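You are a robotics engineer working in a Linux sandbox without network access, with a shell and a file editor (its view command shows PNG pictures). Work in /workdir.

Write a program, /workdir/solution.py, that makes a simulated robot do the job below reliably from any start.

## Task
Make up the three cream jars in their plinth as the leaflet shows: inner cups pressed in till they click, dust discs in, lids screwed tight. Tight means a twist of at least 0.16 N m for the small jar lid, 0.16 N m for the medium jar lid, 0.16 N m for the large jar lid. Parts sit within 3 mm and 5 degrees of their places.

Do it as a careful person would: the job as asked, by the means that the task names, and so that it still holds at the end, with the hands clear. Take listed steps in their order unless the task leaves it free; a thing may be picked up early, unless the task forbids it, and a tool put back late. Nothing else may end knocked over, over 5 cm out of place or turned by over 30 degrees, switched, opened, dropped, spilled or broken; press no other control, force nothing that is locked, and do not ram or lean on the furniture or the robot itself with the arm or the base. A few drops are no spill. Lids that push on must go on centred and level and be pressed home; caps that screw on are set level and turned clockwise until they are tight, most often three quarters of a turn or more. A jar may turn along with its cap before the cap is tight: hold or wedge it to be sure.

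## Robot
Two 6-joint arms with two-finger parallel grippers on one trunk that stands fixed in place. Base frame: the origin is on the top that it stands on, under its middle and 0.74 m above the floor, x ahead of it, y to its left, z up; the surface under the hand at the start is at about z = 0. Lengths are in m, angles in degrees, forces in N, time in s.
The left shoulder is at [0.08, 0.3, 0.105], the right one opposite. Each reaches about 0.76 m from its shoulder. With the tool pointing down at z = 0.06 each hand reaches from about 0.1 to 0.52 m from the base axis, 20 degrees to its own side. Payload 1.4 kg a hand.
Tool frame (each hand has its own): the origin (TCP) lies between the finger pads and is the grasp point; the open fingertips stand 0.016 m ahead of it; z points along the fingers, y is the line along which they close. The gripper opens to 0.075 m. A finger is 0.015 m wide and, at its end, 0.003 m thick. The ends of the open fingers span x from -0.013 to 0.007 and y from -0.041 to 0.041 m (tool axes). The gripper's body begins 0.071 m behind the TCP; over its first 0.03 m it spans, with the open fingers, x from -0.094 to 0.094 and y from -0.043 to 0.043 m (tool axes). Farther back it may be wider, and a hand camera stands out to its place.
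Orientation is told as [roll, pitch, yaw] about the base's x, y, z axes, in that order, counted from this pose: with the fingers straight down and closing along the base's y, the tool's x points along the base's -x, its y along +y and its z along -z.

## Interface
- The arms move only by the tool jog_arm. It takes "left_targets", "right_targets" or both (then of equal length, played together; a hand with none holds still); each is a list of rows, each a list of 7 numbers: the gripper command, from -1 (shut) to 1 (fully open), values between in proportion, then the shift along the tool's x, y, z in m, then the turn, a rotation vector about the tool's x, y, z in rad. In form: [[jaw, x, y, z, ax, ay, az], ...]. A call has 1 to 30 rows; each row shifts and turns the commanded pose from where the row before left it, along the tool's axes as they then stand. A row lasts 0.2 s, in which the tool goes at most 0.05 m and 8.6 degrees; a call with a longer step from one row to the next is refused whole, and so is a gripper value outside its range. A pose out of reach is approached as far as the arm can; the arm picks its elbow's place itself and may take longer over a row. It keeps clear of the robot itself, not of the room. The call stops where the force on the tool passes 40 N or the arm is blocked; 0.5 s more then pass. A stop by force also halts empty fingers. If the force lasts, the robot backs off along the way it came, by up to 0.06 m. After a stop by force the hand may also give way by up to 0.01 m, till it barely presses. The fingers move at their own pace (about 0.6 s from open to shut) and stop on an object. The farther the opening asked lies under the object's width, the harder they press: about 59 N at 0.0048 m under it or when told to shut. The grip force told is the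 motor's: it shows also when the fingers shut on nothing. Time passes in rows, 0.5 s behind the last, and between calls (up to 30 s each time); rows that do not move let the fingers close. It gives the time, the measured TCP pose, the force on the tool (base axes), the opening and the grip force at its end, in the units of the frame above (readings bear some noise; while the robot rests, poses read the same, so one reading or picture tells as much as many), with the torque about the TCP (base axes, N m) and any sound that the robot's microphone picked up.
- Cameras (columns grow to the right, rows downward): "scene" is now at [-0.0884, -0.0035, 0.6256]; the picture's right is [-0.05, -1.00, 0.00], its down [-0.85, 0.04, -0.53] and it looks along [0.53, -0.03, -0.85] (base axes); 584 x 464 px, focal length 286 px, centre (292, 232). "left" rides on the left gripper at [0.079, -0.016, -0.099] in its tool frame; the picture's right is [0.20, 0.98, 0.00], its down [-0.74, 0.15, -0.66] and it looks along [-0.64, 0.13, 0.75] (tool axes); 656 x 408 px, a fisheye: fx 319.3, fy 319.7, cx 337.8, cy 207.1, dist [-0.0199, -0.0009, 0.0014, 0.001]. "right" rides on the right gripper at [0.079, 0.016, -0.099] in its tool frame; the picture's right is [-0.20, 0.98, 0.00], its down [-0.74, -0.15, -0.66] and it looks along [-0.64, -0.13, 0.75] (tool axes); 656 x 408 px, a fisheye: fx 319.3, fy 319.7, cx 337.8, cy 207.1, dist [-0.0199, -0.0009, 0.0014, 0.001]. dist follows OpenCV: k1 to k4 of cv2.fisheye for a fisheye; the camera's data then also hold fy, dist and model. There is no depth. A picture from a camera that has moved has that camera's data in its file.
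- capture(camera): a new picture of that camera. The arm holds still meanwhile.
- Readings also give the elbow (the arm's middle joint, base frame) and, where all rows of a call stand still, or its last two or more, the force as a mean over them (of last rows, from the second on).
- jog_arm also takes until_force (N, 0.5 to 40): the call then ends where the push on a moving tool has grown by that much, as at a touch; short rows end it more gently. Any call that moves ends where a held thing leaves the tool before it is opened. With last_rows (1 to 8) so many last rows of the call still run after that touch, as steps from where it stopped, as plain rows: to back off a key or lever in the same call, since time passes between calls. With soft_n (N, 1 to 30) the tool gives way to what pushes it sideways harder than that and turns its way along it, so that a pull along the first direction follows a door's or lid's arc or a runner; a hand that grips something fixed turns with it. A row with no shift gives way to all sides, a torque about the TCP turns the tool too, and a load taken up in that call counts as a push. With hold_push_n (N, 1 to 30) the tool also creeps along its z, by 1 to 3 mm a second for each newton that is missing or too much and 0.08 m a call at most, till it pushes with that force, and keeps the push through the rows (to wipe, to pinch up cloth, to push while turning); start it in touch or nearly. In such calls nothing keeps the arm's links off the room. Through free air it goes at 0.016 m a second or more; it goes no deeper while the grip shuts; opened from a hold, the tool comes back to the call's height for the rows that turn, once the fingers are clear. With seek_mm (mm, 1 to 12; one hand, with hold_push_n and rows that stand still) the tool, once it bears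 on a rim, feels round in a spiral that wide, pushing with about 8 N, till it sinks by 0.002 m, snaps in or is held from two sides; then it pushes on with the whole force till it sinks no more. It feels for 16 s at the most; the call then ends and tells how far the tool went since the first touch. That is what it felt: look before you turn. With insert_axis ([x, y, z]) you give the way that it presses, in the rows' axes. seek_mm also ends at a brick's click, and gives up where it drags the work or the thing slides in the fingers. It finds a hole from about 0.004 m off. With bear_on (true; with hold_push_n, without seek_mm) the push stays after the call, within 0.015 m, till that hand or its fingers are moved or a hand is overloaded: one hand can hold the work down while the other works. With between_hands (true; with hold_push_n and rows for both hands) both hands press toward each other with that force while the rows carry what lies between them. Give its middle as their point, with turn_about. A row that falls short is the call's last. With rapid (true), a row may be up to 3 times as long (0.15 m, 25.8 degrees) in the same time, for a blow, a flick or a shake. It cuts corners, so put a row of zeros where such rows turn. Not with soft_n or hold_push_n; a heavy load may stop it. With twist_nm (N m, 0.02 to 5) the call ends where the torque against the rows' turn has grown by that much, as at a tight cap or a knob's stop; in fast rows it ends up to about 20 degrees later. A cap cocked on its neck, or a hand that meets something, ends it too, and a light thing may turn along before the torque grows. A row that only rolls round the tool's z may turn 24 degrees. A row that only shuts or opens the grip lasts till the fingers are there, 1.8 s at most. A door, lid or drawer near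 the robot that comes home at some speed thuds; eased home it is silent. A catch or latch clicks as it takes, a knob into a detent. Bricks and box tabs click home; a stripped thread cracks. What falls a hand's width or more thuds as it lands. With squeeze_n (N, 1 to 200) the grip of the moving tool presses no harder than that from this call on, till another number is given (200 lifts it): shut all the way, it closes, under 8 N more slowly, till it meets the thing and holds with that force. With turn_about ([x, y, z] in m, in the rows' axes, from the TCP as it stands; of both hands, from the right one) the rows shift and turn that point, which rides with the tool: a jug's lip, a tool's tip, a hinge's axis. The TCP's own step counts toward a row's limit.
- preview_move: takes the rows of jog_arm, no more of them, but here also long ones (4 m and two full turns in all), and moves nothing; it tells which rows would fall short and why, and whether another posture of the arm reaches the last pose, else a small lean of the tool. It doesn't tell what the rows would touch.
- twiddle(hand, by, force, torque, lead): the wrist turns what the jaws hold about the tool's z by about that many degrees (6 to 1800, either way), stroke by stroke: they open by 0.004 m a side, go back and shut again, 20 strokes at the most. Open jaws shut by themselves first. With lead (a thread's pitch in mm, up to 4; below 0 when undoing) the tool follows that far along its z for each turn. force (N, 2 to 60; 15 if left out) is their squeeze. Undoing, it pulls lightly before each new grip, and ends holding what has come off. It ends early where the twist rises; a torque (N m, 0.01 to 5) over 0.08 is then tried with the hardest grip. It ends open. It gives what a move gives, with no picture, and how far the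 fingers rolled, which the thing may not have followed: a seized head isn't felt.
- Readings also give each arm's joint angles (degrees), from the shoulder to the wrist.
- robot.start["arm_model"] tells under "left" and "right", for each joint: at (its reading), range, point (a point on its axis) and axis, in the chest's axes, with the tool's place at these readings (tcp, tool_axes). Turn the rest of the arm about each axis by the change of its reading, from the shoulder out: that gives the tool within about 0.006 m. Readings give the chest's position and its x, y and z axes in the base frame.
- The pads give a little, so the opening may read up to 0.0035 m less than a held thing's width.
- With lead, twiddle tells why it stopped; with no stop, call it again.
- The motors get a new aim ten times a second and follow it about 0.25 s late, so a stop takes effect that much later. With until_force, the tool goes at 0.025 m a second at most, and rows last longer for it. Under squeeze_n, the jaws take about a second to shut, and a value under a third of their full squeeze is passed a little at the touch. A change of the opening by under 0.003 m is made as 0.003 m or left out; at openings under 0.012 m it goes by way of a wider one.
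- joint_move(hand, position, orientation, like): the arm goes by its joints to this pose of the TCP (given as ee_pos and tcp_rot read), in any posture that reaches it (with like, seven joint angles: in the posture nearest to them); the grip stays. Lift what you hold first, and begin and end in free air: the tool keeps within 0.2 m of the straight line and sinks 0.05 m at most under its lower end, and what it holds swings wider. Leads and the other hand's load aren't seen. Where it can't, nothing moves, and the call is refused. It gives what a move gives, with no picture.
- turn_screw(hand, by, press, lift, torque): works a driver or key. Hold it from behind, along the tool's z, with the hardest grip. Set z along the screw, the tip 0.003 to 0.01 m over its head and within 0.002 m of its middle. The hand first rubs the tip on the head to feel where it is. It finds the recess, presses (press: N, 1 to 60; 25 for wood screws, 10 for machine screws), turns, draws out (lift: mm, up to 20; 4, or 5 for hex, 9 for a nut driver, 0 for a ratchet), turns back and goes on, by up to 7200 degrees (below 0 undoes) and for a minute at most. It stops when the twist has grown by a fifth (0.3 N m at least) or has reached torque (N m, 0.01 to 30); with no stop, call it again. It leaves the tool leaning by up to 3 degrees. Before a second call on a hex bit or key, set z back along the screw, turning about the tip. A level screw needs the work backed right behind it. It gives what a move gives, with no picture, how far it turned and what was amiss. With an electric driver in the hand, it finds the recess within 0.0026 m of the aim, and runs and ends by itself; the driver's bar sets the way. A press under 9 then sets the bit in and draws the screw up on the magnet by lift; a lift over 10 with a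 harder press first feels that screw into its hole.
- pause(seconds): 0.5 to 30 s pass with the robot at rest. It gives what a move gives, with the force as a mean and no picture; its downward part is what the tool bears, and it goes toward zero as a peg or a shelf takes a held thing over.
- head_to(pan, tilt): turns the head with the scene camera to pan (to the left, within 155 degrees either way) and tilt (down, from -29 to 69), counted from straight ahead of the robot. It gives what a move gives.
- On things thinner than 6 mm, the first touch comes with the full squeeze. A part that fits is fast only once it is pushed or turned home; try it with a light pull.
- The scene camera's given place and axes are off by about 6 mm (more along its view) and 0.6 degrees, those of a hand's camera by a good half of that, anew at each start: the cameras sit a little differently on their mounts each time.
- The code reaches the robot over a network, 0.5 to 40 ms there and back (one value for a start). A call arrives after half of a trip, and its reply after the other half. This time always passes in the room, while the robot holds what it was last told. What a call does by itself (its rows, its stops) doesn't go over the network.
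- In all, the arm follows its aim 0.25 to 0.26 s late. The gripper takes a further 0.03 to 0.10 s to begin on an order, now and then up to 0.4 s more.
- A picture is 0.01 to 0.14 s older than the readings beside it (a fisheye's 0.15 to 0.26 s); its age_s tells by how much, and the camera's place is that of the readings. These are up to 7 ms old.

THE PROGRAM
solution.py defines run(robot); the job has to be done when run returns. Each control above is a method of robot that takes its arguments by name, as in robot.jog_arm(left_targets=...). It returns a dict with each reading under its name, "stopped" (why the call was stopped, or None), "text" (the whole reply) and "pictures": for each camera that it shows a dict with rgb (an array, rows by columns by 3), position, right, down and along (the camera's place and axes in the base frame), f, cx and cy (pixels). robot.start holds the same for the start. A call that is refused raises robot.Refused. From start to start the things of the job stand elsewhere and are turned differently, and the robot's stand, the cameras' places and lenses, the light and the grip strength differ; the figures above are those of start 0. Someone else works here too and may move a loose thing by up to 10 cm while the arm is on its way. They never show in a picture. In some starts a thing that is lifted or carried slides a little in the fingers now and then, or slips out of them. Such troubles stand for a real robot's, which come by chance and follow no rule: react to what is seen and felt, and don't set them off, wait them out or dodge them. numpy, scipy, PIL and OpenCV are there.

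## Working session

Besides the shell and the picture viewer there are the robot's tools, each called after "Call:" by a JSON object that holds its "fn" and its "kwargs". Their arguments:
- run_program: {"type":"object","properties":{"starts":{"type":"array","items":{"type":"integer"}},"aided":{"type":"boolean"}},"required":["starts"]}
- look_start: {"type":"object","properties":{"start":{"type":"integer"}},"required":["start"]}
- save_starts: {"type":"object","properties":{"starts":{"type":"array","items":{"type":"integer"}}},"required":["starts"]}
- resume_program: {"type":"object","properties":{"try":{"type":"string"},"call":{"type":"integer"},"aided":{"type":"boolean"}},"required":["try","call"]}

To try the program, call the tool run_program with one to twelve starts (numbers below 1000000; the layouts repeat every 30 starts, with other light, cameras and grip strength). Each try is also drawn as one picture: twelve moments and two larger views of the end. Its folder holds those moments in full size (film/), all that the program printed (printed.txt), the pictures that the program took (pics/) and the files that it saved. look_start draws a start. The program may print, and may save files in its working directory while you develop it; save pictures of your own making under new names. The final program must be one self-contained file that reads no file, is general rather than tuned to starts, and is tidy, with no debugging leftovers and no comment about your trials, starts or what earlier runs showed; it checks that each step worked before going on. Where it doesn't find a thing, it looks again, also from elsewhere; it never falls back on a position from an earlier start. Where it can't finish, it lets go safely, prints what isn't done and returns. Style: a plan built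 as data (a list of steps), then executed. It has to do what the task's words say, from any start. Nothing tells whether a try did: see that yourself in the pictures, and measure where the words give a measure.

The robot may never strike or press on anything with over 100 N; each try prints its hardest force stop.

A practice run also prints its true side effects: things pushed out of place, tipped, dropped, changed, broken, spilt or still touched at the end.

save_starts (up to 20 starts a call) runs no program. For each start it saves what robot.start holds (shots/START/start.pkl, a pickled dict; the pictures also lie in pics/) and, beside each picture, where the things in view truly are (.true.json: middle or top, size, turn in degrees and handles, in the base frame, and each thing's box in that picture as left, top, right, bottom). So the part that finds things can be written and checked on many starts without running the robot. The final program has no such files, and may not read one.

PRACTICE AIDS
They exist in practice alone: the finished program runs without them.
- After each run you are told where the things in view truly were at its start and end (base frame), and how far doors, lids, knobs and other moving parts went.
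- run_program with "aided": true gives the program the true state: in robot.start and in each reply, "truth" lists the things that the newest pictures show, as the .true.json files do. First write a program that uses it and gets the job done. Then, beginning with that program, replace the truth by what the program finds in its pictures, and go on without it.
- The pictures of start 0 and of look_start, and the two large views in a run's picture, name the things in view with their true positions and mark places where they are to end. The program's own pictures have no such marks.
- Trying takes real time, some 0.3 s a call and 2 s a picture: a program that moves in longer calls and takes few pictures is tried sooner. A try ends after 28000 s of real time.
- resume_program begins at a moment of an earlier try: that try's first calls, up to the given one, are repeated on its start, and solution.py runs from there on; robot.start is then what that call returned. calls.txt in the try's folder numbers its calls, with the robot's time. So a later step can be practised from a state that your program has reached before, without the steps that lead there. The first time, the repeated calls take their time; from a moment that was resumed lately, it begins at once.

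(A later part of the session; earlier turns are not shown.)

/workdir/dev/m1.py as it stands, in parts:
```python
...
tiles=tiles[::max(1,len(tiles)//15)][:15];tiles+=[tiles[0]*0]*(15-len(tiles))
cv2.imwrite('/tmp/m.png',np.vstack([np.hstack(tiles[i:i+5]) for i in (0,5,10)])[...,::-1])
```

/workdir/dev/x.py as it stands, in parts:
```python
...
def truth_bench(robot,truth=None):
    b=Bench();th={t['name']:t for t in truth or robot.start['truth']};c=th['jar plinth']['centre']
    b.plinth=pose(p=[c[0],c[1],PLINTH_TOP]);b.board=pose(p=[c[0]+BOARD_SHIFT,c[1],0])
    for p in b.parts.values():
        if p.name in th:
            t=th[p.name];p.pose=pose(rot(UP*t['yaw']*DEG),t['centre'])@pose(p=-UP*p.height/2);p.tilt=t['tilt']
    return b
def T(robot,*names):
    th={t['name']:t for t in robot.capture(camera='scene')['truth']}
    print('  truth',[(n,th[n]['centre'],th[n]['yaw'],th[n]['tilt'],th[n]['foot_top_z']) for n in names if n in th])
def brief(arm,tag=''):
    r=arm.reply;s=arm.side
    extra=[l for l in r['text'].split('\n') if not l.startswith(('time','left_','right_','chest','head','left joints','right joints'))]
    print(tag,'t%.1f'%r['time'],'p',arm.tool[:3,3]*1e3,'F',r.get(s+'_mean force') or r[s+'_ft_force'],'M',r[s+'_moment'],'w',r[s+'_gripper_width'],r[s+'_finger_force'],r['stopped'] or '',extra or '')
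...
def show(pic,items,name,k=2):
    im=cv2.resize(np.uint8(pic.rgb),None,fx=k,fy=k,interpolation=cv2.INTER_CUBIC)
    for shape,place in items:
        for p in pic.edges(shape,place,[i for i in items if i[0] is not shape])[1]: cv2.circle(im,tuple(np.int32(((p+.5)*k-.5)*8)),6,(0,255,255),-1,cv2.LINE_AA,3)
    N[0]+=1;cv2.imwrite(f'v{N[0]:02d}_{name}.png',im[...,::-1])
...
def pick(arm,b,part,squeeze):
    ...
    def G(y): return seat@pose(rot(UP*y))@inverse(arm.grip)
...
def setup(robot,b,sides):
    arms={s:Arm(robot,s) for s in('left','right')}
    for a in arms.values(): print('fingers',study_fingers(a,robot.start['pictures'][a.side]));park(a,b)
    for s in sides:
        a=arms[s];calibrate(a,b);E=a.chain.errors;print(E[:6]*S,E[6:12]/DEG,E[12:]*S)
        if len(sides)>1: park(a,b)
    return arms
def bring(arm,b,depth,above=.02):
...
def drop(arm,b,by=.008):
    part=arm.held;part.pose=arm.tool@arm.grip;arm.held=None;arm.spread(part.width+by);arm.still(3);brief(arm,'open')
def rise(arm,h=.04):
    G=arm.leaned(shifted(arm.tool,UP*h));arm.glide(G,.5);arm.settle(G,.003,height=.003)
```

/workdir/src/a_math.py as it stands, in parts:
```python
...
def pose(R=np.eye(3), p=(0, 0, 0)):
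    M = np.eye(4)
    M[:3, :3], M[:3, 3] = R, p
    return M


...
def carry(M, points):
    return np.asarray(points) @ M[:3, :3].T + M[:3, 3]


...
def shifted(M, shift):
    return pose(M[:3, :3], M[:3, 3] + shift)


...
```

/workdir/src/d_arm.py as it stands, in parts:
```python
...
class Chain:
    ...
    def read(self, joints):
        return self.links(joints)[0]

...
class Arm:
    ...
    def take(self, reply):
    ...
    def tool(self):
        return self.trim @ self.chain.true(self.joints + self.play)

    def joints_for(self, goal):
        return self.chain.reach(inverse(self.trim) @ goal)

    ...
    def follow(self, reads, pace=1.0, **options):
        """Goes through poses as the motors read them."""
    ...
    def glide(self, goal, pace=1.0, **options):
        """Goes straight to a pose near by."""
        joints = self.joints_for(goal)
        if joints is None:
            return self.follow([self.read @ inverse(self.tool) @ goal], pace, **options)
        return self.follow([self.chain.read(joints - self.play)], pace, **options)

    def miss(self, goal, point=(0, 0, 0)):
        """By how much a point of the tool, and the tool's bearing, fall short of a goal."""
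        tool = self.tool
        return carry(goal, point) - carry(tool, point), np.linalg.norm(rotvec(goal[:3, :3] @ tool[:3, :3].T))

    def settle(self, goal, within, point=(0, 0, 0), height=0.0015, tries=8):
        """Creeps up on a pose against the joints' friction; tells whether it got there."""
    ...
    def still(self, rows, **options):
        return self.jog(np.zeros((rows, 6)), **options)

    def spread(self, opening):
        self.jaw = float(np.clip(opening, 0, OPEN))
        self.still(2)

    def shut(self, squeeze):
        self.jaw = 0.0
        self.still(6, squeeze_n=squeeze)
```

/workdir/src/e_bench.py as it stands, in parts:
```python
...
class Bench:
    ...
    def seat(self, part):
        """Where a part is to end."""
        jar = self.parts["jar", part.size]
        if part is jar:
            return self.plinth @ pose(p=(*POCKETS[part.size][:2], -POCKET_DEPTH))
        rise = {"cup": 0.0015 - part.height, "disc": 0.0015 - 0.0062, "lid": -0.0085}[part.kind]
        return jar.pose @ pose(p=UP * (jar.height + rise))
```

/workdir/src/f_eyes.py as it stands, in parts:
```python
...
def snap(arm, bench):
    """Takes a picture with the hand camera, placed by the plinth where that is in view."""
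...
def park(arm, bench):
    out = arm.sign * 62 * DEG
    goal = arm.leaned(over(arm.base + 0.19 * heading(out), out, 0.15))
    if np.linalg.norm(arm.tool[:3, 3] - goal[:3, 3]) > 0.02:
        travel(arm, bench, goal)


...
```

```bash
cd /workdir; cat > solution.py <<'E'
import sys; sys.path.insert(0,'/workdir/dev')
from x import *
def run(robot):
    b=truth_bench(robot);a=setup(robot,b,['right'])['right']
    jar,cup,disc,lid=[b.parts[k,1] for k in SHAPES]
    pick(a,b,jar,25);G=bring(a,b,POCKET_DEPTH)
    for i in range(3): a.still(5,hold_push_n=5);brief(a,'push');print(a.miss(G)[0]*1e3)
    drop(a,b);rise(a);T(robot,jar.name,'jar plinth');jar.pose=b.seat(jar)
    pick(a,b,cup,10);G=bring(a,b,cup.height-.0015)
    a.glide(shifted(G,UP*.02),.1,until_force=8);brief(a,'in');print(a.miss(G)[0]*1e3)
    for i in range(2): a.still(5,hold_push_n=3);brief(a,'push');print(a.miss(G)[0]*1e3)
    drop(a,b);T(robot,cup.name);rise(a,.02);show(snap(a,b),[],'cupin')
    a.spread(2*(cup.half-.009)+.001);a.still(3)
    P=pose(a.tool[:3,:3],carry(b.seat(cup),UP*cup.height))@pose(p=[-.001,0,-TIP]);H=shifted(P,UP*.008);a.glide(H);print(a.settle(H,.0007))
    for F in (3,6,10,15,20,25,30): a.still(6,hold_push_n=F);brief(a,'press%d'%F);print(a.miss(P)[0]*1e3);T(robot,cup.name)
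    rise(a);show(snap(a,b),[],'cuphome');T(robot,cup.name,jar.name,'jar plinth');cup.pose=b.seat(cup)
    pick(a,b,disc,15);G=bring(a,b,.006)
    for F in (2,3,6): a.still(5,hold_push_n=F);brief(a,'push');print(a.miss(G)[0]*1e3);T(robot,disc.name)
    drop(a,b);rise(a);show(snap(a,b),[],'dischome');T(robot,disc.name);disc.pose=b.seat(disc)
    pick(a,b,lid,25);G=bring(a,b,.012,.025)
    for F in (3,5): a.still(5,hold_push_n=F);brief(a,'push');print(a.miss(G)[0]*1e3);T(robot,lid.name)
    for i in range(2):
        a.take(robot.twiddle(hand='right',by=720,force=25,torque=.25,lead=2));brief(a,'twiddle');T(robot,lid.name,jar.name,'jar plinth')
    drop(a,b);rise(a);show(snap(a,b),[],'lidhome');park(a,b)
E
```

```text
(no output)
```

Call:
{"fn": "run_program", "kwargs": {"starts": [9], "aided": true}}

```text
start 9: the program ran to its end; ended at 374 s after 232 calls; force stops 0; side effects: none; picture: runs/008_start9/film.png
truly, at the start (base frame, m): small outer jar middle [0.362, 0.247, 0.027], turned -7.0 degrees; small dust disc middle [0.15, -0.148, 0.008], turned 4.0 degrees; medium outer jar middle [0.438, -0.032, 0.03], turned 111.0 degrees; medium dust disc middle [0.435, -0.16, 0.016], turned -167.0 degrees; large outer jar middle [0.275, 0.287, 0.03], turned -36.0 degrees; large dust disc middle [0.424, -0.234, 0.016], turned 27.0 degrees; small inner cup middle [0.251, 0.011, 0.025], turned -149.0 degrees; small jar lid middle [0.269, -0.4, 0.018], turned 165.0 degrees; medium inner cup middle [0.072, -0.146, 0.02], turned 126.0 degrees; medium jar lid middle [0.32, -0.311, 0.021], turned -84.0 degrees; large inner cup middle [0.169, -0.008, 0.021], turned -106.0 degrees; large jar lid middle [0.35, -0.407, 0.018], turned -81.0 degrees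; teal t-shirt middle [0.447, 0.468, 0.044], its own corners (two of the hem, then the upper outer ends) [[0.353, 0.459, 0.004], [0.457, 0.487, 0.002], [0.366, 0.339, 0.012], [0.378, 0.527, 0.001]], the middle of its top edge [0.557, 0.435, 0.004], 12% lying open; jar plinth middle [0.343, -0.055, 0.02], turned -90.0 degrees; kit board middle [0.345, -0.055, 0.004], turned -90.0 degrees; cream jar leaflet middle [0.615, -0.082, 0.133], turned -91.0 degrees
truly, at the end (base frame, m): small outer jar middle [0.362, 0.247, 0.027], turned -7.0 degrees; small dust disc middle [0.15, -0.148, 0.008], turned 4.0 degrees; medium outer jar middle [0.345, -0.047, 0.052], turned 167.0 degrees; large outer jar middle [0.275, 0.287, 0.03], turned -36.0 degrees; large dust disc middle [0.424, -0.234, 0.016], turned 27.0 degrees; small inner cup middle [0.251, 0.011, 0.025], turned -149.0 degrees; small jar lid middle [0.269, -0.4, 0.018], turned 165.0 degrees; medium jar lid middle [0.339, -0.041, 0.08], turned -169.0 degrees; large inner cup middle [0.169, -0.008, 0.021], turned -106.0 degrees; large jar lid middle [0.35, -0.407, 0.018], turned -81.0 degrees; teal t-shirt middle [0.447, 0.468, 0.044], its own corners (two of the hem, then the upper outer ends) [[0.353, 0.459, 0.004], [0.457, 0.487, 0.002], [0.366, 0.339, 0.012], [0.378, 0.527, 0.001]], the middle of its top edge [0.557, 0.435, 0.004], 12% lying open
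5 [ 1.   0.7 -0.7  0.9 -0.8 -0. ]
see medium jar lid 0.72 [ 0.2  0.  -0.2 -0.4  0.2 -0. ]
hover True [ 0.1  0.6 -1.3]
down t208.6 p [ 320.5 -312.4   32. ] F [-0.7, 1.1, 0.7] M [-0.02, -0.02, 0.01] w 0.0689 0.1  
at True [0.2 0.5 0.1]
shut t211.3 p [ 319.2 -312.5   29.9] F [-1.15, 0.01, 0.32] M [0.0, -0.04, 0.02] w 0.049 22.0  
lift t212.4 p [ 317.5 -312.1   64.6] F [1.6, 0.3, -2.0] M [-0.02, -0.02, 0.01] w 0.049 21.8  
inhand 0.65 48 chg [ 0.5 -1.7  0.8 -1.8 -0.6  0. ] org [-0.1 -0.  21.4] axis [ -1.    0.7 -57.3] sd [ 0.2  0.2  0.2  0.3  0.3 57.3]
plinth 0.8795046027122179 127 [-0.   0.3 -0.  -0.  -0.1  0.1]
jar 0.96 15 [-0.1 -0.3 -0.1  0.   0.   0.3]
inhand 0.68 50 chg [ 0.3  0.9 -1.   1.9  1.3 -0. ] org [-1.  -0.  22.4] axis [  0.5  -1.  -57.3] sd [ 0.2  0.2  0.2  0.3  0.4 57.3]
   miss [ 0.1 -0.9 -2.1] 0.9291753725294639
   miss [-0.8 -0.3  2. ] 0.1860296861482194
   miss [-0.5 -0.5  1.9] 0.18679960776745402
   miss [1.6 0.8 1.3] 0.6434203077933929
   miss [-0.1 -0.6  0.4] 0.09531557079164313
   miss [-0.1 -0.5  0.4] 0.09819871358579359
   miss [ 0.1 -0.4  0.5] 0.09520618658901193
push t227.2 p [347.3 -46.6  83.3] F [2.6, 2.82, 2.16] M [0.07, 0.02, 0.0] w 0.049 22.1  
[-0.4 -1.1 -3.7]
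  truth [('medium jar lid', [0.348, -0.047, 0.074], -30.0, 1, [0.061, 0.087])]
push t228.7 p [347.2 -46.6  83.1] F [3.42, 2.86, 5.09] M [0.11, 0.09, 0.0] w 0.049 22.1  
[-0.3 -1.1 -3.5]
  truth [('medium jar lid', [0.348, -0.047, 0.074], -30.0, 1, [0.061, 0.087])]
twiddle t294.2 p [351.7 -47.8  71.1] F [-0.62, -0.48, -0.43] M [0.05, -0.04, 0.05] w 0.0745 0.1 the twist at the wrist rose to the torque asked for ['fingers rolled: 100.0', 'strokes: 4', 'stopped: the twist at the wrist rose to the torque asked for']
  truth [('medium jar lid', [0.346, -0.047, 0.073], -134.0, 0, [0.06, 0.085]), ('medium outer jar', [0.346, -0.047, 0.044], 175.0, 0, [0.022, 0.065]), ('jar plinth', [0.34, -0.055, 0.02], -94.0, 0, [0.008, 0.032])]
twiddle t361.9 p [353.3 -48.5  70.8] F [-2.15, -1.52, -1.06] M [0.04, -0.04, 0.0] w 0.0749 0.1 the twist at the wrist rose to the torque asked for ['fingers rolled: 32.0', 'strokes: 4', 'stopped: the twist at the wrist rose to the torque asked for']
  truth [('medium jar lid', [0.346, -0.047, 0.072], -163.0, 0, [0.06, 0.085]), ('medium outer jar', [0.346, -0.047, 0.044], 174.0, 0, [0.022, 0.065]), ('jar plinth', [0.34, -0.055, 0.02], -95.0, 0, [0.008, 0.032])]
open t364.6 p [353.6 -47.6  70.9] F [-1.18, -1.09, -0.08] M [-0.01, 0.02, 0.1] w 0.0595 13.4
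```

```bash
cd /workdir; cut -c1-260 runs/008_start9/printed.txt | head -130; tail -8 runs/008_start9/printed.txt; ls runs/008_start9
```

```text
fingers True
fingers True
cal right 19 0.92 [-2.4 -0.   0.1 -0.6  5.5  1.1]
cal right 19 0.92 [-0.7 -0.2 -0.2  0.6  0.8 -0.3]
cal right 19 0.88 [-0.1 -0.1  0.3 -0.6  1.3  0.1]
cal right 19 0.92 [-0.3 -0.5 -0.3 -0.5  0.8 -0.5]
cal right 19 0.9 [ 0.1 -0.3  0.3 -1.1 -0.1 -1.2]
cal right 19 0.91 [ 0.  -0.1  0.3  0.9 -0.4  0.9]
cal right 19 0.9 [ 0.4  0.1  0.3  3.9 -0.3 -0.2]
cal right 19 0.76 [-0.3 -1.3 -0.1  0.6  0.5  0.9]
[ 2.9 -2.6 -2.5 -0.3 -0.5 -0.1] [-0.   0.3 -0.4  0.8 -0.7  1.9] [-2.1  0.3  1.  -0.2  0.1  0.1]
see medium outer jar 0.68 [-0.8  0.6 -1.6  0.6  0.4  0.2]
see medium outer jar 0.67 [ 0.3 -0.5  0.3 -0.7 -0.2 -0.2]
hover False [-0.4 -0.2 -2.3]
down t55.2 p [437.8 -32.1  41.7] F [1.3, 0.2, 1.3] M [-0.05, 0.01, 0.03] w 0.0679 0.0  
at True [ 0.2 -0.3  0.1]
shut t57.9 p [438.  -31.6  40.8] F [-0.23, -0.2, 1.11] M [-0.07, -0.01, -0.02] w 0.0497 22.7  
lift t59.0 p [436.1 -32.3  77. ] F [-4.3, -3.6, -2.7] M [0.01, -0.01, -0.01] w 0.0497 22.8  
inhand 0.69 85 chg [ 0.3  0.1 -0.2  0.6 -0.5 -0.6] org [-0.5 -0.5 33.7] axis [ -0.4   0.7 -57.3] sd [0.2 0.2 0.2 0.3 0.2 0.4]
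plinth 0.9142791104263379 184 [ 0.5 -0.1 -0.6 -0.  -0.1  0. ]
inhand 0.78 96 chg [-0.1 -0.1  0.2  0.   0.3  0. ] org [-0.6 -0.4 33.5] axis [ -0.1   0.7 -57.3] sd [0.2 0.2 0.1 0.3 0.2 0.4]
   miss [-1.1 -1.3 -4.3] 0.7195403660086912
   miss [2.3 0.2 2.7] 0.2690807328630554
   miss [ 1.6  0.1 -2.4] 0.237522700415791
   miss [ 1.1  0.  -2.1] 0.21543625411217868
   miss [-0.3 -0.7 -1.1] 0.328587610077673
   miss [0.7 0.  1.6] 0.5320874426890649
   miss [-1.1 -1.1  2.4] 0.300168400157248
   miss [-0.1 -0.1  2.2] 0.28702046671021647
push t74.3 p [348.1 -47.4  56.3] F [2.47, 2.21, 0.26] M [-0.01, 0.02, -0.01] w 0.0497 22.2  
[-0.8  0.4 -0. ]
push t75.9 p [348.2 -47.5  54.4] F [2.21, 1.98, 3.2] M [-0.08, -0.06, -0.01] w 0.0497 23.0  
[-0.9  0.4  1.9]
push t77.4 p [348.1 -47.8  54.4] F [2.75, 2.55, 4.74] M [-0.17, 0.12, -0.02] w 0.0497 22.9  
[-0.8  0.8  1.9]
open t80.1 p [347.9 -47.7  55. ] F [-0.18, -0.11, -0.17] M [0.01, 0.0, 0.0] w 0.0577 0.1  
  truth [('medium outer jar', [0.348, -0.047, 0.044], -179.0, 0, [0.022, 0.065]), ('jar plinth', [0.343, -0.055, 0.02], -90.0, 0, [0.008, 0.032])]
see medium inner cup 0.95 [ 0.5  0.2  0.1 -0.2 -0.3 -0.1]
see medium inner cup 0.79 [ 0.2 -0.2 -0.3 -0.2  0.1 -0.2]
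hover True [ 0.9 -0.  -0.5]
down t96.9 p [  72.4 -146.    47.2] F [-0.7, 0.4, 2.1] M [-0.02, 0.0, -0.01] w 0.0577 0.2  
at True [-1.   0.3 -0.2]
shut t100.0 p [  72.9 -146.5   45.9] F [-0.31, 0.57, 1.16] M [0.0, -0.01, -0.02] w 0.0385 8.9  
lift t101.1 p [  72.4 -150.3   82.3] F [-1.1, 1.2, -1.8] M [0.03, 0.02, -0.01] w 0.0385 8.7  
inhand 0.71 91 chg [-0.9 -1.8 -1.2  0.2  0.1 -0. ] org [-1.4 -0.2 47.1] axis [ -0.   -0.3 -57.3] sd [ 0.1  0.2  0.2  0.2  0.2 57.3]
plinth 0.8729621696529393 145 [ 0.3  0.2  0.1 -0.1 -0.1 -0. ]
jar 0.76 46 [-0.2 -0.  -0.1 -0.  -0.1  1.1]
inhand 0.74 95 chg [-0.1  0.1  0.  -0.   0.2 -0. ] org [-1.3 -0.2 47.1] axis [ -0.2  -0.1 -57.3] sd [ 0.1  0.2  0.2  0.2  0.2 57.3]
   miss [-1.7 -1.3 -4.2] 0.546460715678081
   miss [0.3 0.3 1.5] 0.37569826512083215
   miss [-0.5  0.1  2.4] 0.27203568696863756
   miss [0.1 0.9 2.2] 0.3750672597605581
   miss [0.2 1.1 1.2] 0.3824019511775695
   miss [0.3 1.2 1.2] 0.4738438968604121
   miss [-1.3 -0.2  0.5] 0.23792071517310126
   miss [-1.2 -0.5  0.2] 0.3362405697019773
in t117.1 p [347.6 -47.1  93.8] F [3.0, 2.0, 0.9] M [-0.02, 0.0, 0.01] w 0.0392 13.5  
[ -1.1  -0.7 -19. ]
push t118.6 p [348.3 -46.6  82.6] F [3.31, 2.68, 2.32] M [-0.05, 0.01, 0.01] w 0.0392 13.2  
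[-1.7 -1.2 -7.8]
push t120.2 p [348.3 -46.6  82.6] F [3.92, 3.1, 4.31] M [-0.01, 0.07, -0.05] w 0.0392 12.8  
[-1.7 -1.2 -7.8]
open t122.6 p [348.  -46.8  82.8] F [-1.04, -0.96, -0.65] M [-0.03, 0.03, 0.01] w 0.0483 0.1  
  truth [('medium inner cup', [0.347, -0.047, 0.049], 92.0, 0, [0.029, 0.068])]
True
press3 t132.8 p [348.  -47.2  85.3] F [2.13, 1.72, 4.06] M [0.02, 0.01, -0.02] w 0.0322 0.0  
[ 0.3  0.8 -2.6]
  truth [('medium inner cup', [0.347, -0.047, 0.048], 92.0, 0, [0.029, 0.068])]
press6 t134.5 p [347.7 -47.3  85. ] F [3.26, 3.03, 6.45] M [-0.03, 0.03, 0.0] w 0.0322 0.0  
[ 0.5  0.9 -2.3]
  truth [('medium inner cup', [0.347, -0.047, 0.048], 92.0, 0, [0.028, 0.068])]
press10 t136.3 p [347.3 -47.4  84.5] F [2.82, 2.68, 9.21] M [-0.05, 0.07, -0.02] w 0.0322 0.2  
[ 0.9  1.  -1.8]
  truth [('medium inner cup', [0.347, -0.047, 0.048], 92.0, 0, [0.028, 0.068])]
press15 t138.1 p [347.4 -47.4  84. ] F [2.39, 2.51, 12.59] M [-0.04, 0.05, -0.02] w 0.0322 0.7  
[ 0.9  1.  -1.3]
  truth [('medium inner cup', [0.347, -0.048, 0.048], 92.0, 1, [0.028, 0.068])]
press20 t139.8 p [347.4 -47.5  82.7] F [1.98, 1.76, 16.9] M [0.01, 0.22, 0.0] w 0.0322 0.1  ['heard: snap']
[0.9 1.1 0. ]
  truth [('medium inner cup', [0.348, -0.047, 0.047], 92.0, 0, [0.027, 0.067])]
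press25 t141.6 p [347.4 -47.6  82. ] F [1.32, 1.16, 21.61] M [0.06, 0.26, 0.02] w 0.0322 0.1  
[0.8 1.2 0.7]
  truth [('medium inner cup', [0.348, -0.047, 0.047], 92.0, 0, [0.027, 0.067])]
press30 t143.3 p [346.3 -48.1  80.4] F [0.86, -0.16, 25.85] M [0.05, 0.31, -0.02] w 0.0322 0.0  
[2.  1.7 2.3]
  truth [('medium inner cup', [0.348, -0.047, 0.047], 92.0, 0, [0.027, 0.067])]
  truth [('medium inner cup', [0.348, -0.047, 0.047], 92.0, 0, [0.028, 0.067]), ('medium outer jar', [0.348, -0.047, 0.044], -179.0, 0, [0.022, 0.065]), ('jar plinth', [0.343, -0.055, 0.02], -90.0, 0, [0.008, 0.032])]
see medium dust disc 0.89 [0.2 0.1 1.3 0.6 1.5 0.6]
see medium dust disc 0.89 [ 0.6  0.2 -0.1 -0.3 -0.8 -1. ]
hover True [-0.1  0.3  1.4]
down t166.5 p [ 434.  -161.2   37.7] F [1.0, -0.7, -0.1] M [0.02, -0.01, 0.05] w 0.0206 0.1  
at True [ 1.1  0.2 -0.6]
shut t171.9 p [ 434.  -160.3   34.3] F [0.0, -0.12, 0.32] M [-0.01, -0.01, 0.04] w 0.0024 14.9  
lift t173.0 p [ 432.3 -160.7   68.2] F [-3.7, -1.8, -1.0] M [-0.01, -0.01, 0.08] w 0.0024 14.9  
inhand 0.93 56 chg [-0.1 -0.3 -0.2  0.5  0.9 -0.5] org [ 0.   0.1 25.3] axis [  0.7   0.4 -57.3] sd [0.4 0.1 0.4 0.6 0.8 1.4]
plinth 0.9188212735380263 185 [ 0.5  0.1 -0.  -0.1 -0.1 -0. ]
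jar 0.95 27 [ 0.2 -0.1  0.1  0.   0.  -0.7]
inhand 0.88 53 chg [-0.1  0.  -0.   0.2 -0.4  0.7] org [-0.1  0.1 25.3] axis [  0.3   0.6 -57.3] sd [0.4 0.1 0.4 0.6 0.8 1.6]
   miss [ 1.2 -1.1 -0.2] 0.20606969741620032
   miss [ 1.4 -1.3  1.2] 0.17380677497754432
   miss [ 1.  -0.8  1.3] 0.1785224518019529
   miss [1.  0.1 0.6] 0.2931781618330602
   miss [1.  0.3 0.4] 0.29293217291723583
   miss [-0.8 -1.2  0.6] 0.25577782261741905
   miss [-0.9 -0.4  0.7] 0.17000086548861196
   miss [-0.7  0.   0.8] 0.07788431371089334
push t187.9 p [348.  -48.1  87.5] F [2.39, 2.21, 2.33] M [-0.01, -0.1, -0.01] w 0.0024 14.4  
[ 0.   0.7 -1.1]
  truth [('medium dust disc', [0.348, -0.048, 0.069], -165.0, 1, [0.061, 0.078])]
push t189.4 p [347.9 -48.   87.4] F [2.94, 3.02, 4.41] M [-0.01, -0.04, 0.02] w 0.0024 15.3  
[ 0.1  0.5 -1. ]
  truth [('medium dust disc', [0.348, -0.048, 0.069], -165.0, 1, [0.061, 0.078])]
push t191.0 p [347.9 -48.   87.2] F [3.32, 2.9, 5.94] M [-0.05, -0.05, 0.02] w 0.0024 14.8  
[ 0.2  0.5 -0.8]
  truth [('medium dust disc', [0.348, -0.048, 0.069], -165.0, 1, [0.061, 0.077])]
open t193.5 p [347.5 -48.3  87.6] F [-1.32, -0.74, -0.31] M [-0.02, 0.01, 0.01] w 0.0105 0.1  
  truth [('medium dust disc', [0.348, -0.048, 0.069], -165.0, 0, [0.061, 0.077])]
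see medium jar lid 0.75 [ 1.   0.7 -0.7  0.9 -0.8 -0. ]
see medium jar lid 0.72 [ 0.2  0.  -0.2 -0.4  0.2 -0. ]
hover True [ 0.1  0.6 -1.3]
down t208.6 p [ 320.5 -312.4   32. ] F [-0.7, 1.1, 0.7] M [-0.02, -0.02, 0.01] w 0.0689 0.1  
at True [0.2 0.5 0.1]
shut t211.3 p [ 319.2 -312.5   29.9] F [-1.15, 0.01, 0.32] M [0.0, -0.04, 0.02] w 0.049 22.0  
lift t212.4 p [ 317.5 -312.1   64.6] F [1.6, 0.3, -2.0] M [-0.02, -0.02, 0.01] w 0.049 21.8  
inhand 0.65 48 chg [ 0.5 -1.7  0.8 -1.8 -0.6  0. ] org [-0.1 -0.  21.4] axis [ -1.    0.7 -57.3] sd [ 0.2  0.2  0.2  0.3  0.3 57.3]
plinth 0.8795046027122179 127 [-0.   0.3 -0.  -0.  -0.1  0.1]
jar 0.96 15 [-0.1 -0.3 -0.1  0.   0.   0.3]
inhand 0.68 50 chg [ 0.3  0.9 -1.   1.9  1.3 -0. ] org [-1.  -0.  22.4] axis [  0.5  -1.  -57.3] sd [ 0.2  0.2  0.2  0.3  0.4 57.3]
   miss [ 0.1 -0.9 -2.1] 0.9291753725294639
   miss [-0.8 -0.3  2. ] 0.1860296861482194
push t228.7 p [347.2 -46.6  83.1] F [3.42, 2.86, 5.09] M [0.11, 0.09, 0.0] w 0.049 22.1  
[-0.3 -1.1 -3.5]
  truth [('medium jar lid', [0.348, -0.047, 0.074], -30.0, 1, [0.061, 0.087])]
twiddle t294.2 p [351.7 -47.8  71.1] F [-0.62, -0.48, -0.43] M [0.05, -0.04, 0.05] w 0.0745 0.1 the twist at the wrist rose to the torque asked for ['fingers rolled: 100.0', 'strokes: 4', 'stopped: the twist at the wrist rose to the torque asked for']
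  truth [('medium jar lid', [0.346, -0.047, 0.073], -134.0, 0, [0.06, 0.085]), ('medium outer jar', [0.346, -0.047, 0.044], 175.0, 0, [0.022, 0.065]), ('jar plinth', [0.34, -0.055, 0.02], -94.0, 0, [0.008, 0.032])]
twiddle t361.9 p [353.3 -48.5  70.8] F [-2.15, -1.52, -1.06] M [0.04, -0.04, 0.0] w 0.0749 0.1 the twist at the wrist rose to the torque asked for ['fingers rolled: 32.0', 'strokes: 4', 'stopped: the twist at the wrist rose to the torque asked for']
  truth [('medium jar lid', [0.346, -0.047, 0.072], -163.0, 0, [0.06, 0.085]), ('medium outer jar', [0.346, -0.047, 0.044], 174.0, 0, [0.022, 0.065]), ('jar plinth', [0.34, -0.055, 0.02], -95.0, 0, [0.008, 0.032])]
open t364.6 p [353.6 -47.6  70.9] F [-1.18, -1.09, -0.08] M [-0.01, 0.02, 0.1] w 0.0595 13.4  
calls.txt
film
film.png
pics
printed.txt
solution.py
v01_hand_jar.png
v02_hover_jar.png
v03_hand_cup.png
v04_hover_cup.png
v05_cupin.png
v06_cuphome.png
v07_hand_disc.png
v08_hover_disc.png
v09_dischome.png
v10_hand_lid.png
v11_hover_lid.png
v12_lidhome.png
```

View /workdir/runs/008_start9/film.png

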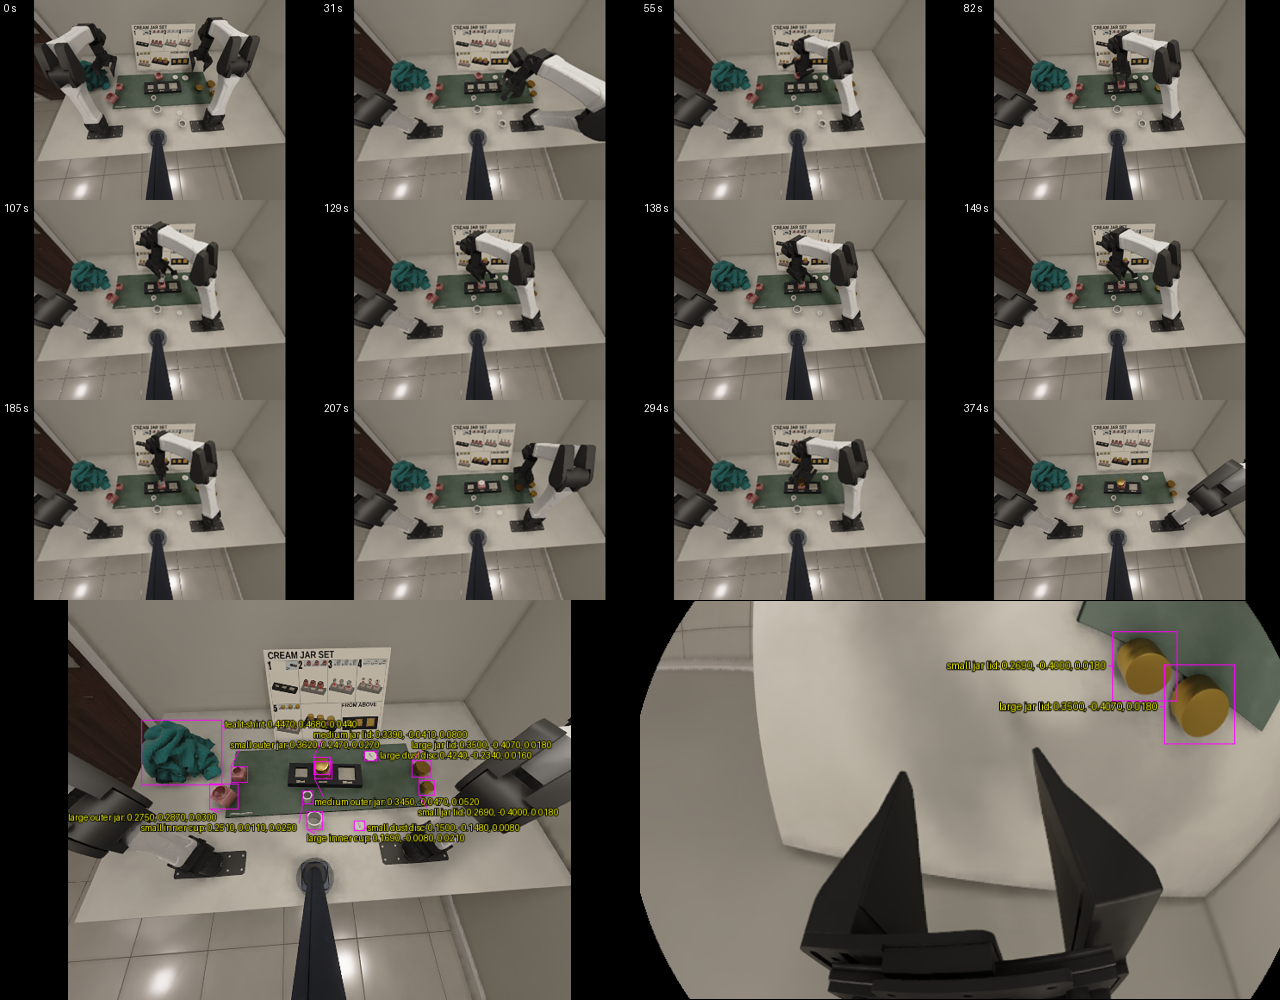

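```bash
cd /workdir; cat > dev/mont.py <<'E'
import sys,cv2,numpy as np
cols=int(sys.argv[1]);x0,y0,x1,y1=map(int,sys.argv[2].split(','));k=float(sys.argv[3])
T=[]
for f in sys.argv[4:]:
    im=cv2.imread(f);s=im.shape[1]//656 or 1
    t=cv2.resize(im[y0*s:y1*s,x0*s:x1*s],None,fx=k/s,fy=k/s,interpolation=cv2.INTER_AREA if k<s else cv2.INTER_CUBIC)
    cv2.putText(t,f.split('/')[-1][:-4],(3,14),0,.5,(255,255,255),1);T.append(t)
while len(T)%cols:T.append(T[0]*0)
cv2.imwrite('/tmp/m.png',np.vstack([np.hstack(T[i:i+cols]) for i in range(0,len(T),cols)]))
E
cd runs/008_start9; python ../../dev/mont.py 3 200,30,460,270 2 v02* v04* v05* v06* v08* v09* v10* v11* v12*; sed -n '195,232p' calls.txt | cut -c1-150
```

```text
195 204.4 s jog_arm
196 205.4 s pause
197 205.4 s capture
198 206.4 s jog_arm
199 207.1 s jog_arm
200 208.6 s jog_arm
201 211.3 s jog_arm
202 212.4 s jog_arm
203 213.5 s pause
204 213.5 s capture
205 214.6 s jog_arm
206 218.1 s jog_arm
207 218.9 s jog_arm
208 219.9 s pause
209 219.9 s capture
210 221.2 s jog_arm
211 222.0 s jog_arm
212 222.7 s jog_arm
213 223.4 s jog_arm
214 224.2 s jog_arm
215 224.9 s jog_arm
216 225.6 s jog_arm
217 227.2 s jog_arm
218 227.2 s capture
219 228.7 s jog_arm
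220 228.7 s capture
221 294.2 s twiddle
222 294.2 s capture
223 361.9 s twiddle
224 361.9 s capture
225 363.4 s jog_arm
226 364.6 s jog_arm
227 366.1 s jog_arm
228 366.8 s jog_arm
229 367.6 s jog_arm
230 368.6 s pause
231 368.6 s capture
232 374.4 s jog_arm
```

View /tmp/m.png

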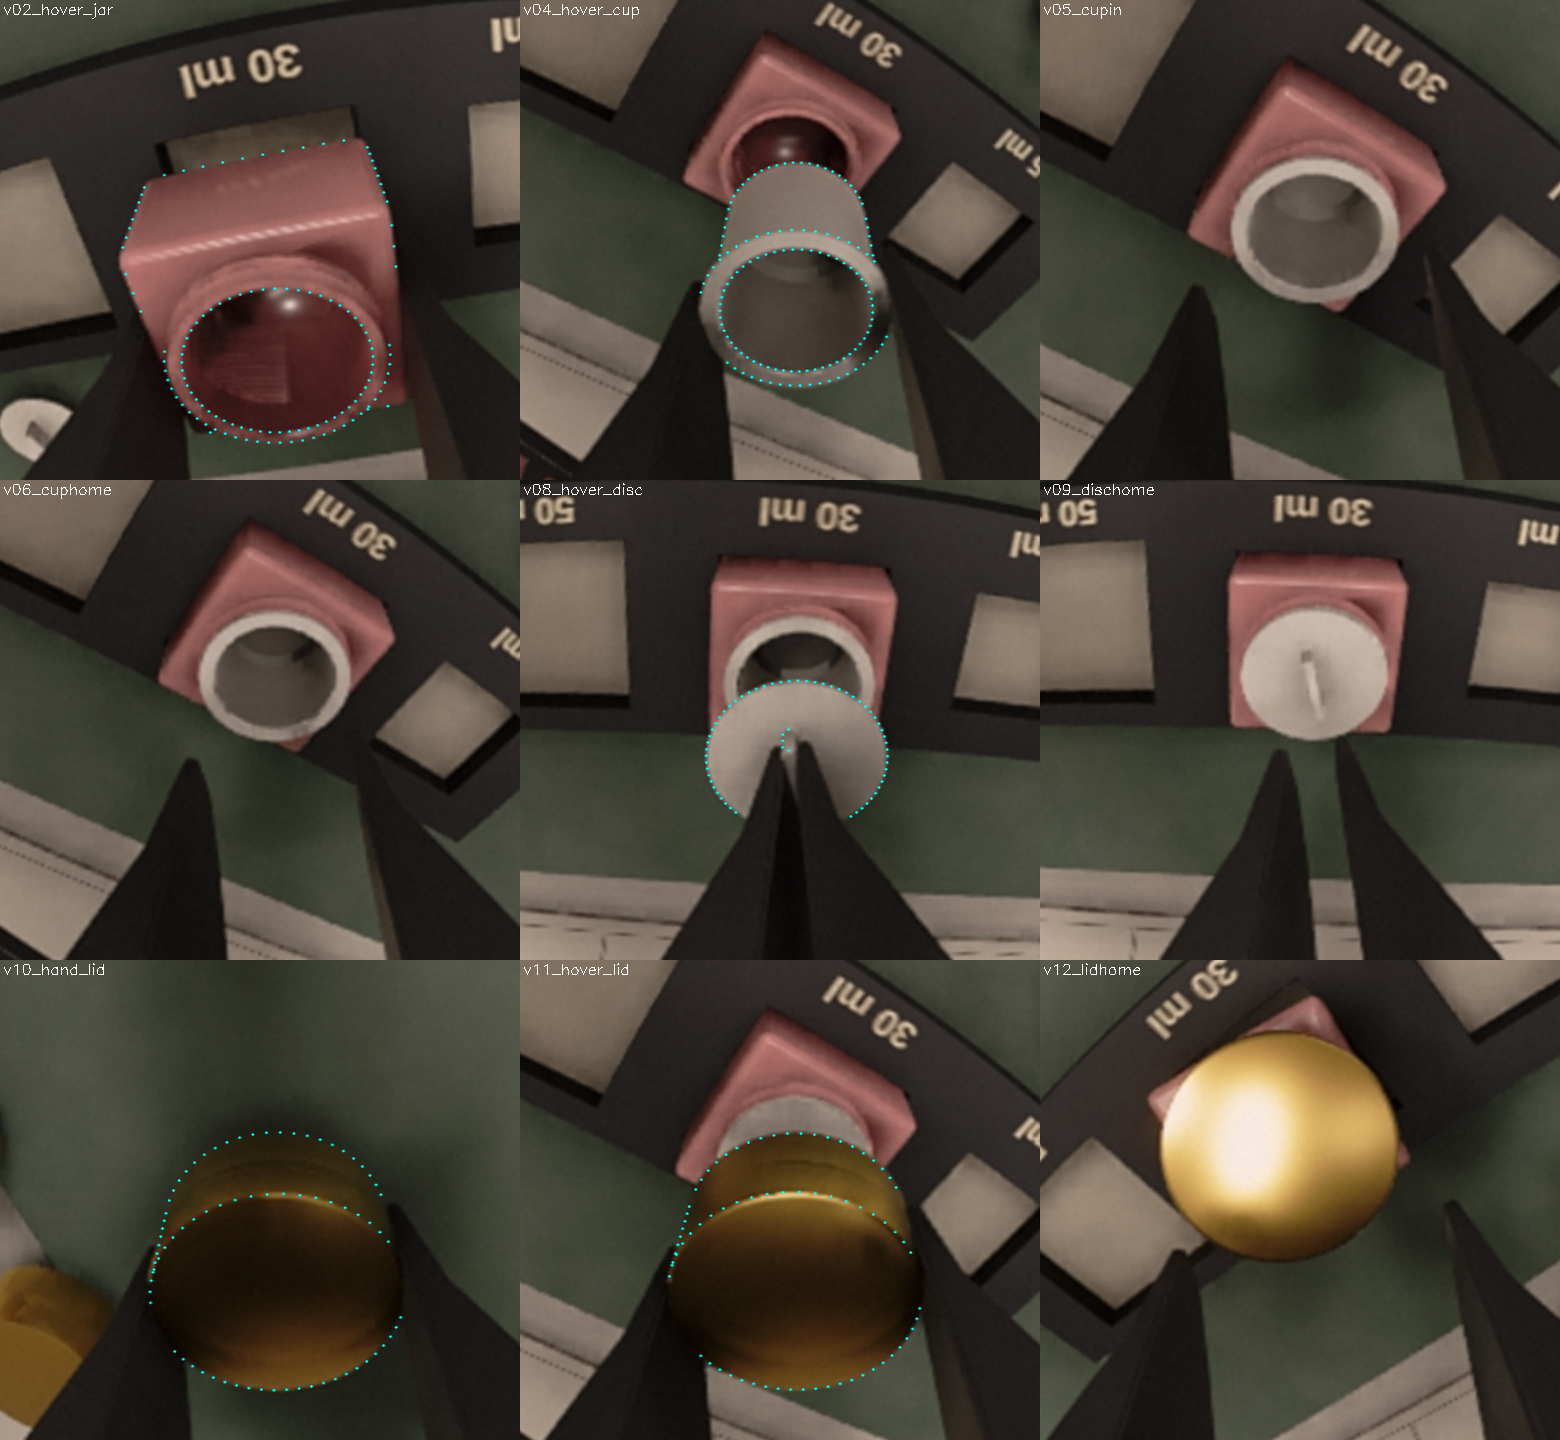

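```bash
cd /workdir; cat >> dev/x.py <<'E'
import pickle
class Counted:
    def __init__(s,robot): s._r=robot;s.n=0;s.start=robot.start;s.Refused=robot.Refused
    def __getattr__(s,k):
        f=getattr(s._r,k)
        def g(*a,**kw): s.n+=1;return f(*a,**kw)
        return g
def save(name,robot,arms,b):
    for a in arms.values(): a.robot=None
    pickle.dump((arms,b,robot.start),open(f'/workdir/dev/ck_{name}.pkl','wb'));print('CHECKPOINT',name,robot.n)
    for a in arms.values(): a.robot=robot
def load(name,robot):
    arms,b,start=pickle.load(open(f'/workdir/dev/ck_{name}.pkl','rb'));robot.start=start
    for a in arms.values(): a.robot=robot
    return arms,b
def TT(robot,*names):
    th={t['name']:t for t in robot.capture(camera='scene')['truth']}
    return ' | '.join('%s y%d t%d %s'%(np.int32(np.round(np.array(th[n]['centre'])*1e3)),th[n]['yaw'],th[n]['tilt'],np.int32(np.round(np.array(th[n]['foot_top_z'])*1e3))) for n in names if n in th)
E
cat > solution.py <<'E'
import sys; sys.path.insert(0,'/workdir/dev')
from x import *
def run(robot):
    robot=Counted(robot)
    b=truth_bench(robot);arms=setup(robot,b,['right']);a=arms['right']
    jar,cup,disc,lid=[b.parts[k,1] for k in SHAPES]
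    pick(a,b,jar,25);G=bring(a,b,POCKET_DEPTH)
    for i in range(2): a.still(5,hold_push_n=5)
    drop(a,b);rise(a);jar.pose=b.seat(jar)
    pick(a,b,cup,10);G=bring(a,b,cup.height-.0015)
    a.still(14,hold_push_n=3);brief(a,'push');print(a.miss(G)[0]*1e3)
    drop(a,b);rise(a,.02)
    a.spread(2*(cup.half-.009)+.001);a.still(3)
    P=pose(a.tool[:3,:3],carry(b.seat(cup),UP*cup.height))@pose(p=[-.001,0,-TIP]);H=shifted(P,UP*.008);a.glide(H);print(a.settle(H,.0007))
    for F in (10,22): a.still(6,hold_push_n=F);brief(a,'press%d'%F)
    rise(a);cup.pose=b.seat(cup)
    pick(a,b,disc,15);G=bring(a,b,.006)
    a.still(5,hold_push_n=3)
    drop(a,b);rise(a);disc.pose=b.seat(disc)
    pick(a,b,lid,25);save('lid0',robot,arms,b);G=bring(a,b,.012,.025)
    a.still(5,hold_push_n=5);brief(a,'push');print(a.miss(G)[0]*1e3)
    save('lid1',robot,arms,b)
    axis=jar.pose[:3,3]
    def spun(M,t): return pose(p=axis)@pose(rot(UP*t))@pose(p=-axis)@M
    for stroke in range(3):
        print('stroke',a.joints/DEG)
        while a.joints[5]>-90*DEG:
            t0=a.tool;rs=[a.chain.read(a.joints_for(spun(t0,-k*5*DEG))) for k in (1,2,3)]
            a.follow(rs,hold_push_n=8,twist_nm=.3);print('  q6 %.0f'%(a.joints[5]/DEG),(a.tool[:3,3]-axis)*1e3,a.reply['right_ft_force'],a.reply['right_moment'],a.reply['stopped'] or '',TT(robot,lid.name,jar.name,'jar plinth'))
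            if a.reply['stopped']: brief(a);break
        if a.reply['stopped']: break
        a.spread(.065);H=pose(G[:3,:3],G[:3,3]+UP*.003);a.settle(spun(H,np.arctan2(*(a.tool[:3,:3]@H[:3,:3].T)[1::-1,0])),.001)
        t0=a.tool;a.follow([a.chain.read(a.joints_for(spun(t0,k*10*DEG))) for k in range(1,16)]);a.shut(30);brief(a,'regrip')
    save('lid2',robot,arms,b)
    a.spread(.07);rise(a);show(snap(a,b),[],'lidhome');print(TT(robot,lid.name,jar.name,'jar plinth'))
E
```

```text
(no output)
```

Call:
{"fn": "run_program", "kwargs": {"starts": [9], "aided": true}}

```text
start 9: the program did not end by itself; ended at 10231 s after 26553 calls; force stops 0; side effects: jars medium lid is still touched; picture: runs/009_start9/film.png
truly, at the start (base frame, m): small outer jar middle [0.362, 0.247, 0.027], turned -7.0 degrees; small dust disc middle [0.15, -0.148, 0.008], turned 4.0 degrees; medium outer jar middle [0.438, -0.032, 0.03], turned 111.0 degrees; medium dust disc middle [0.435, -0.16, 0.016], turned -167.0 degrees; large outer jar middle [0.275, 0.287, 0.03], turned -36.0 degrees; large dust disc middle [0.424, -0.234, 0.016], turned 27.0 degrees; small inner cup middle [0.251, 0.011, 0.025], turned -149.0 degrees; small jar lid middle [0.269, -0.4, 0.018], turned 165.0 degrees; medium inner cup middle [0.072, -0.146, 0.02], turned 126.0 degrees; medium jar lid middle [0.32, -0.311, 0.021], turned -84.0 degrees; large inner cup middle [0.169, -0.008, 0.021], turned -106.0 degrees; large jar lid middle [0.35, -0.407, 0.018], turned -81.0 degrees; teal t-shirt middle [0.447, 0.468, 0.044], its own corners (two of the hem, then the upper outer ends) [[0.353, 0.459, 0.004], [0.457, 0.487, 0.002], [0.366, 0.339, 0.012], [0.378, 0.527, 0.001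]], the middle of its top edge [0.557, 0.435, 0.004], 12% lying open; jar plinth middle [0.343, -0.055, 0.02], turned -90.0 degrees; kit board middle [0.345, -0.055, 0.004], turned -90.0 degrees; cream jar leaflet middle [0.615, -0.082, 0.133], turned -91.0 degrees
truly, at the end (base frame, m): small outer jar middle [0.369, 0.254, 0.027], turned -7.0 degrees; small dust disc middle [0.15, -0.148, 0.008], turned 4.0 degrees; medium outer jar middle [0.358, -0.034, 0.043], turned -180.0 degrees; large outer jar middle [0.282, 0.327, 0.023], turned -13.0 degrees; large dust disc middle [0.43, -0.227, 0.016], turned 27.0 degrees; small inner cup middle [0.257, 0.019, 0.025], turned -149.0 degrees; medium jar lid middle [0.358, -0.034, 0.072], turned -162.0 degrees; large inner cup middle [0.169, -0.008, 0.021], turned -106.0 degrees; jar plinth middle [0.353, -0.043, 0.02], turned -90.0 degrees; kit board middle [0.351, -0.048, 0.004], turned -90.0 degrees; cream jar leaflet middle [0.615, -0.082, 0.133], turned -91.0 degrees; teal t-shirt middle [0.447, 0.468, 0.044], its own corners (two of the hem, then the upper outer ends) [[0.353, 0.459, 0.004], [0.457, 0.487, 0.002], [0.366, 0.339, 0.012], [0.378, 0.527, 0.001]], the middle of its top edge [0.557, 0.435, 0.004], 12% lying open
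 0.0]  [358 -34  72] y-162 t0 [60 85] | [358 -34  43] y-180 t0 [22 65] | [353 -43  20] y-90 t0 [ 8 32]
  q6 118 [ 9.9 12.5 60. ] [-0.3, 0.5, 6.2] [-0.03, 0.06, 0.02]  [358 -34  72] y-162 t0 [60 85] | [358 -34  43] y-180 t0 [22 65] | [353 -43  20] y-90 t0 [ 8 32]
  q6 118 [ 9.9 12.5 60. ] [0.6, 0.6, 5.6] [-0.01, 0.06, -0.02]  [358 -34  72] y-162 t0 [60 85] | [358 -34  43] y-180 t0 [22 65] | [353 -43  20] y-90 t0 [ 8 32]
  q6 118 [ 9.9 12.5 60. ] [-0.4, -0.8, 5.3] [-0.05, 0.08, 0.01]  [358 -34  72] y-162 t0 [60 85] | [358 -34  43] y-180 t0 [22 65] | [353 -43  20] y-90 t0 [ 8 32]
  q6 118 [ 9.9 12.5 60. ] [0.1, -1.1, 6.1] [-0.06, 0.07, -0.04]  [358 -34  72] y-162 t0 [60 85] | [358 -34  43] y-180 t0 [22 65] | [353 -43  20] y-90 t0 [ 8 32]
  q6 118 [ 9.9 12.5 60. ] [-0.3, 0.2, 4.9] [0.01, 0.07, 0.02]  [358 -34  72] y-162 t0 [60 85] | [358 -34  43] y-180 t0 [22 65] | [353 -43  20] y-90 t0 [ 8 32]
  q6 118 [ 9.9 12.5 60. ] [-1.5, 0.4, 5.8] [-0.06, 0.08, 0.0]  [358 -34  72] y-162 t0 [60 85] | [358 -34  43] y-180 t0 [22 65] | [353 -43  20] y-90 t0 [ 8 32]
  q6 118 [ 9.9 12.5 60. ] [0.8, 0.5, 6.7] [-0.03, 0.08, 0.0]  [358 -34  72] y-162 t0 [60 85] | [358 -34  43] y-180 t0 [22 65] | [353 -43  20] y-90 t0 [ 8 32]
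  q6 118 [ 9.9 12.5 60. ] [0.1, -0.2, 6.1] [-0.03, 0.09, 0.02]  [358 -34  72] y-162 t0 [60 85] | [358 -34  43] y-180 t0 [22 65] | [353 -43  20] y-90 t0 [ 8 32]
  q6 118 [ 9.9 12.5 60. ] [-0.3, 0.6, 7.8] [-0.03, 0.05, -0.04]  [358 -34  72] y-162 t0 [60 85] | [358 -34  43] y-180 t0 [22 65] | [353 -43  20] y-90 t0 [ 8 32]
  q6 118 [ 9.9 12.5 60. ] [-0.2, -0.3, 6.2] [-0.04, 0.06, 0.0]  [358 -34  72] y-162 t0 [60 85] | [358 -34  43] y-180 t0 [22 65] | [353 -43  20] y-90 t0 [ 8 32]
  q6 118 [ 9.9 12.5 60. ] [0.3, -0.8, 5.6] [-0.03, 0.04, -0.02]  [358 -34  72] y-162 t0 [60 85] | [358 -34  43] y-180 t0 [22 65] | [353 -43  20] y-90 t0 [ 8 32]
  q6 118 [ 9.9 12.5 60. ] [-0.1, -0.1, 6.0] [0.0, 0.07, 0.01]  [358 -34  72] y-162 t0 [60 85] | [358 -34  43] y-180 t0 [22 65] | [353 -43  20] y-90 t0 [ 8 32]
  q6 118 [ 9.9 12.5 60. ] [-1.2, 0.9, 6.2] [-0.03, 0.06, 0.03]  [358 -34  72] y-162 t0 [60 85] | [358 -34  43] y-180 t0 [22 65] | [353 -43  20] y-90 t0 [ 8 32]
  q6 118 [ 9.9 12.5 60. ] [0.1, -0.7, 5.8] [-0.03, 0.06, 0.04]  [358 -34  72] y-162 t0 [60 85] | [358 -34  43] y-180 t0 [22 65] | [353 -43  20] y-90 t0 [ 8 32]
  q6 118 [ 9.9 12.5 60. ] [0.3, 0.1, 6.5] [0.0, 0.06, -0.01]  [358 -34  72] y-162 t0 [60 85] | [358 -34  43] y-180 t0 [22 65] | [353 -43  20] y-90 t0 [ 8 32]
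```

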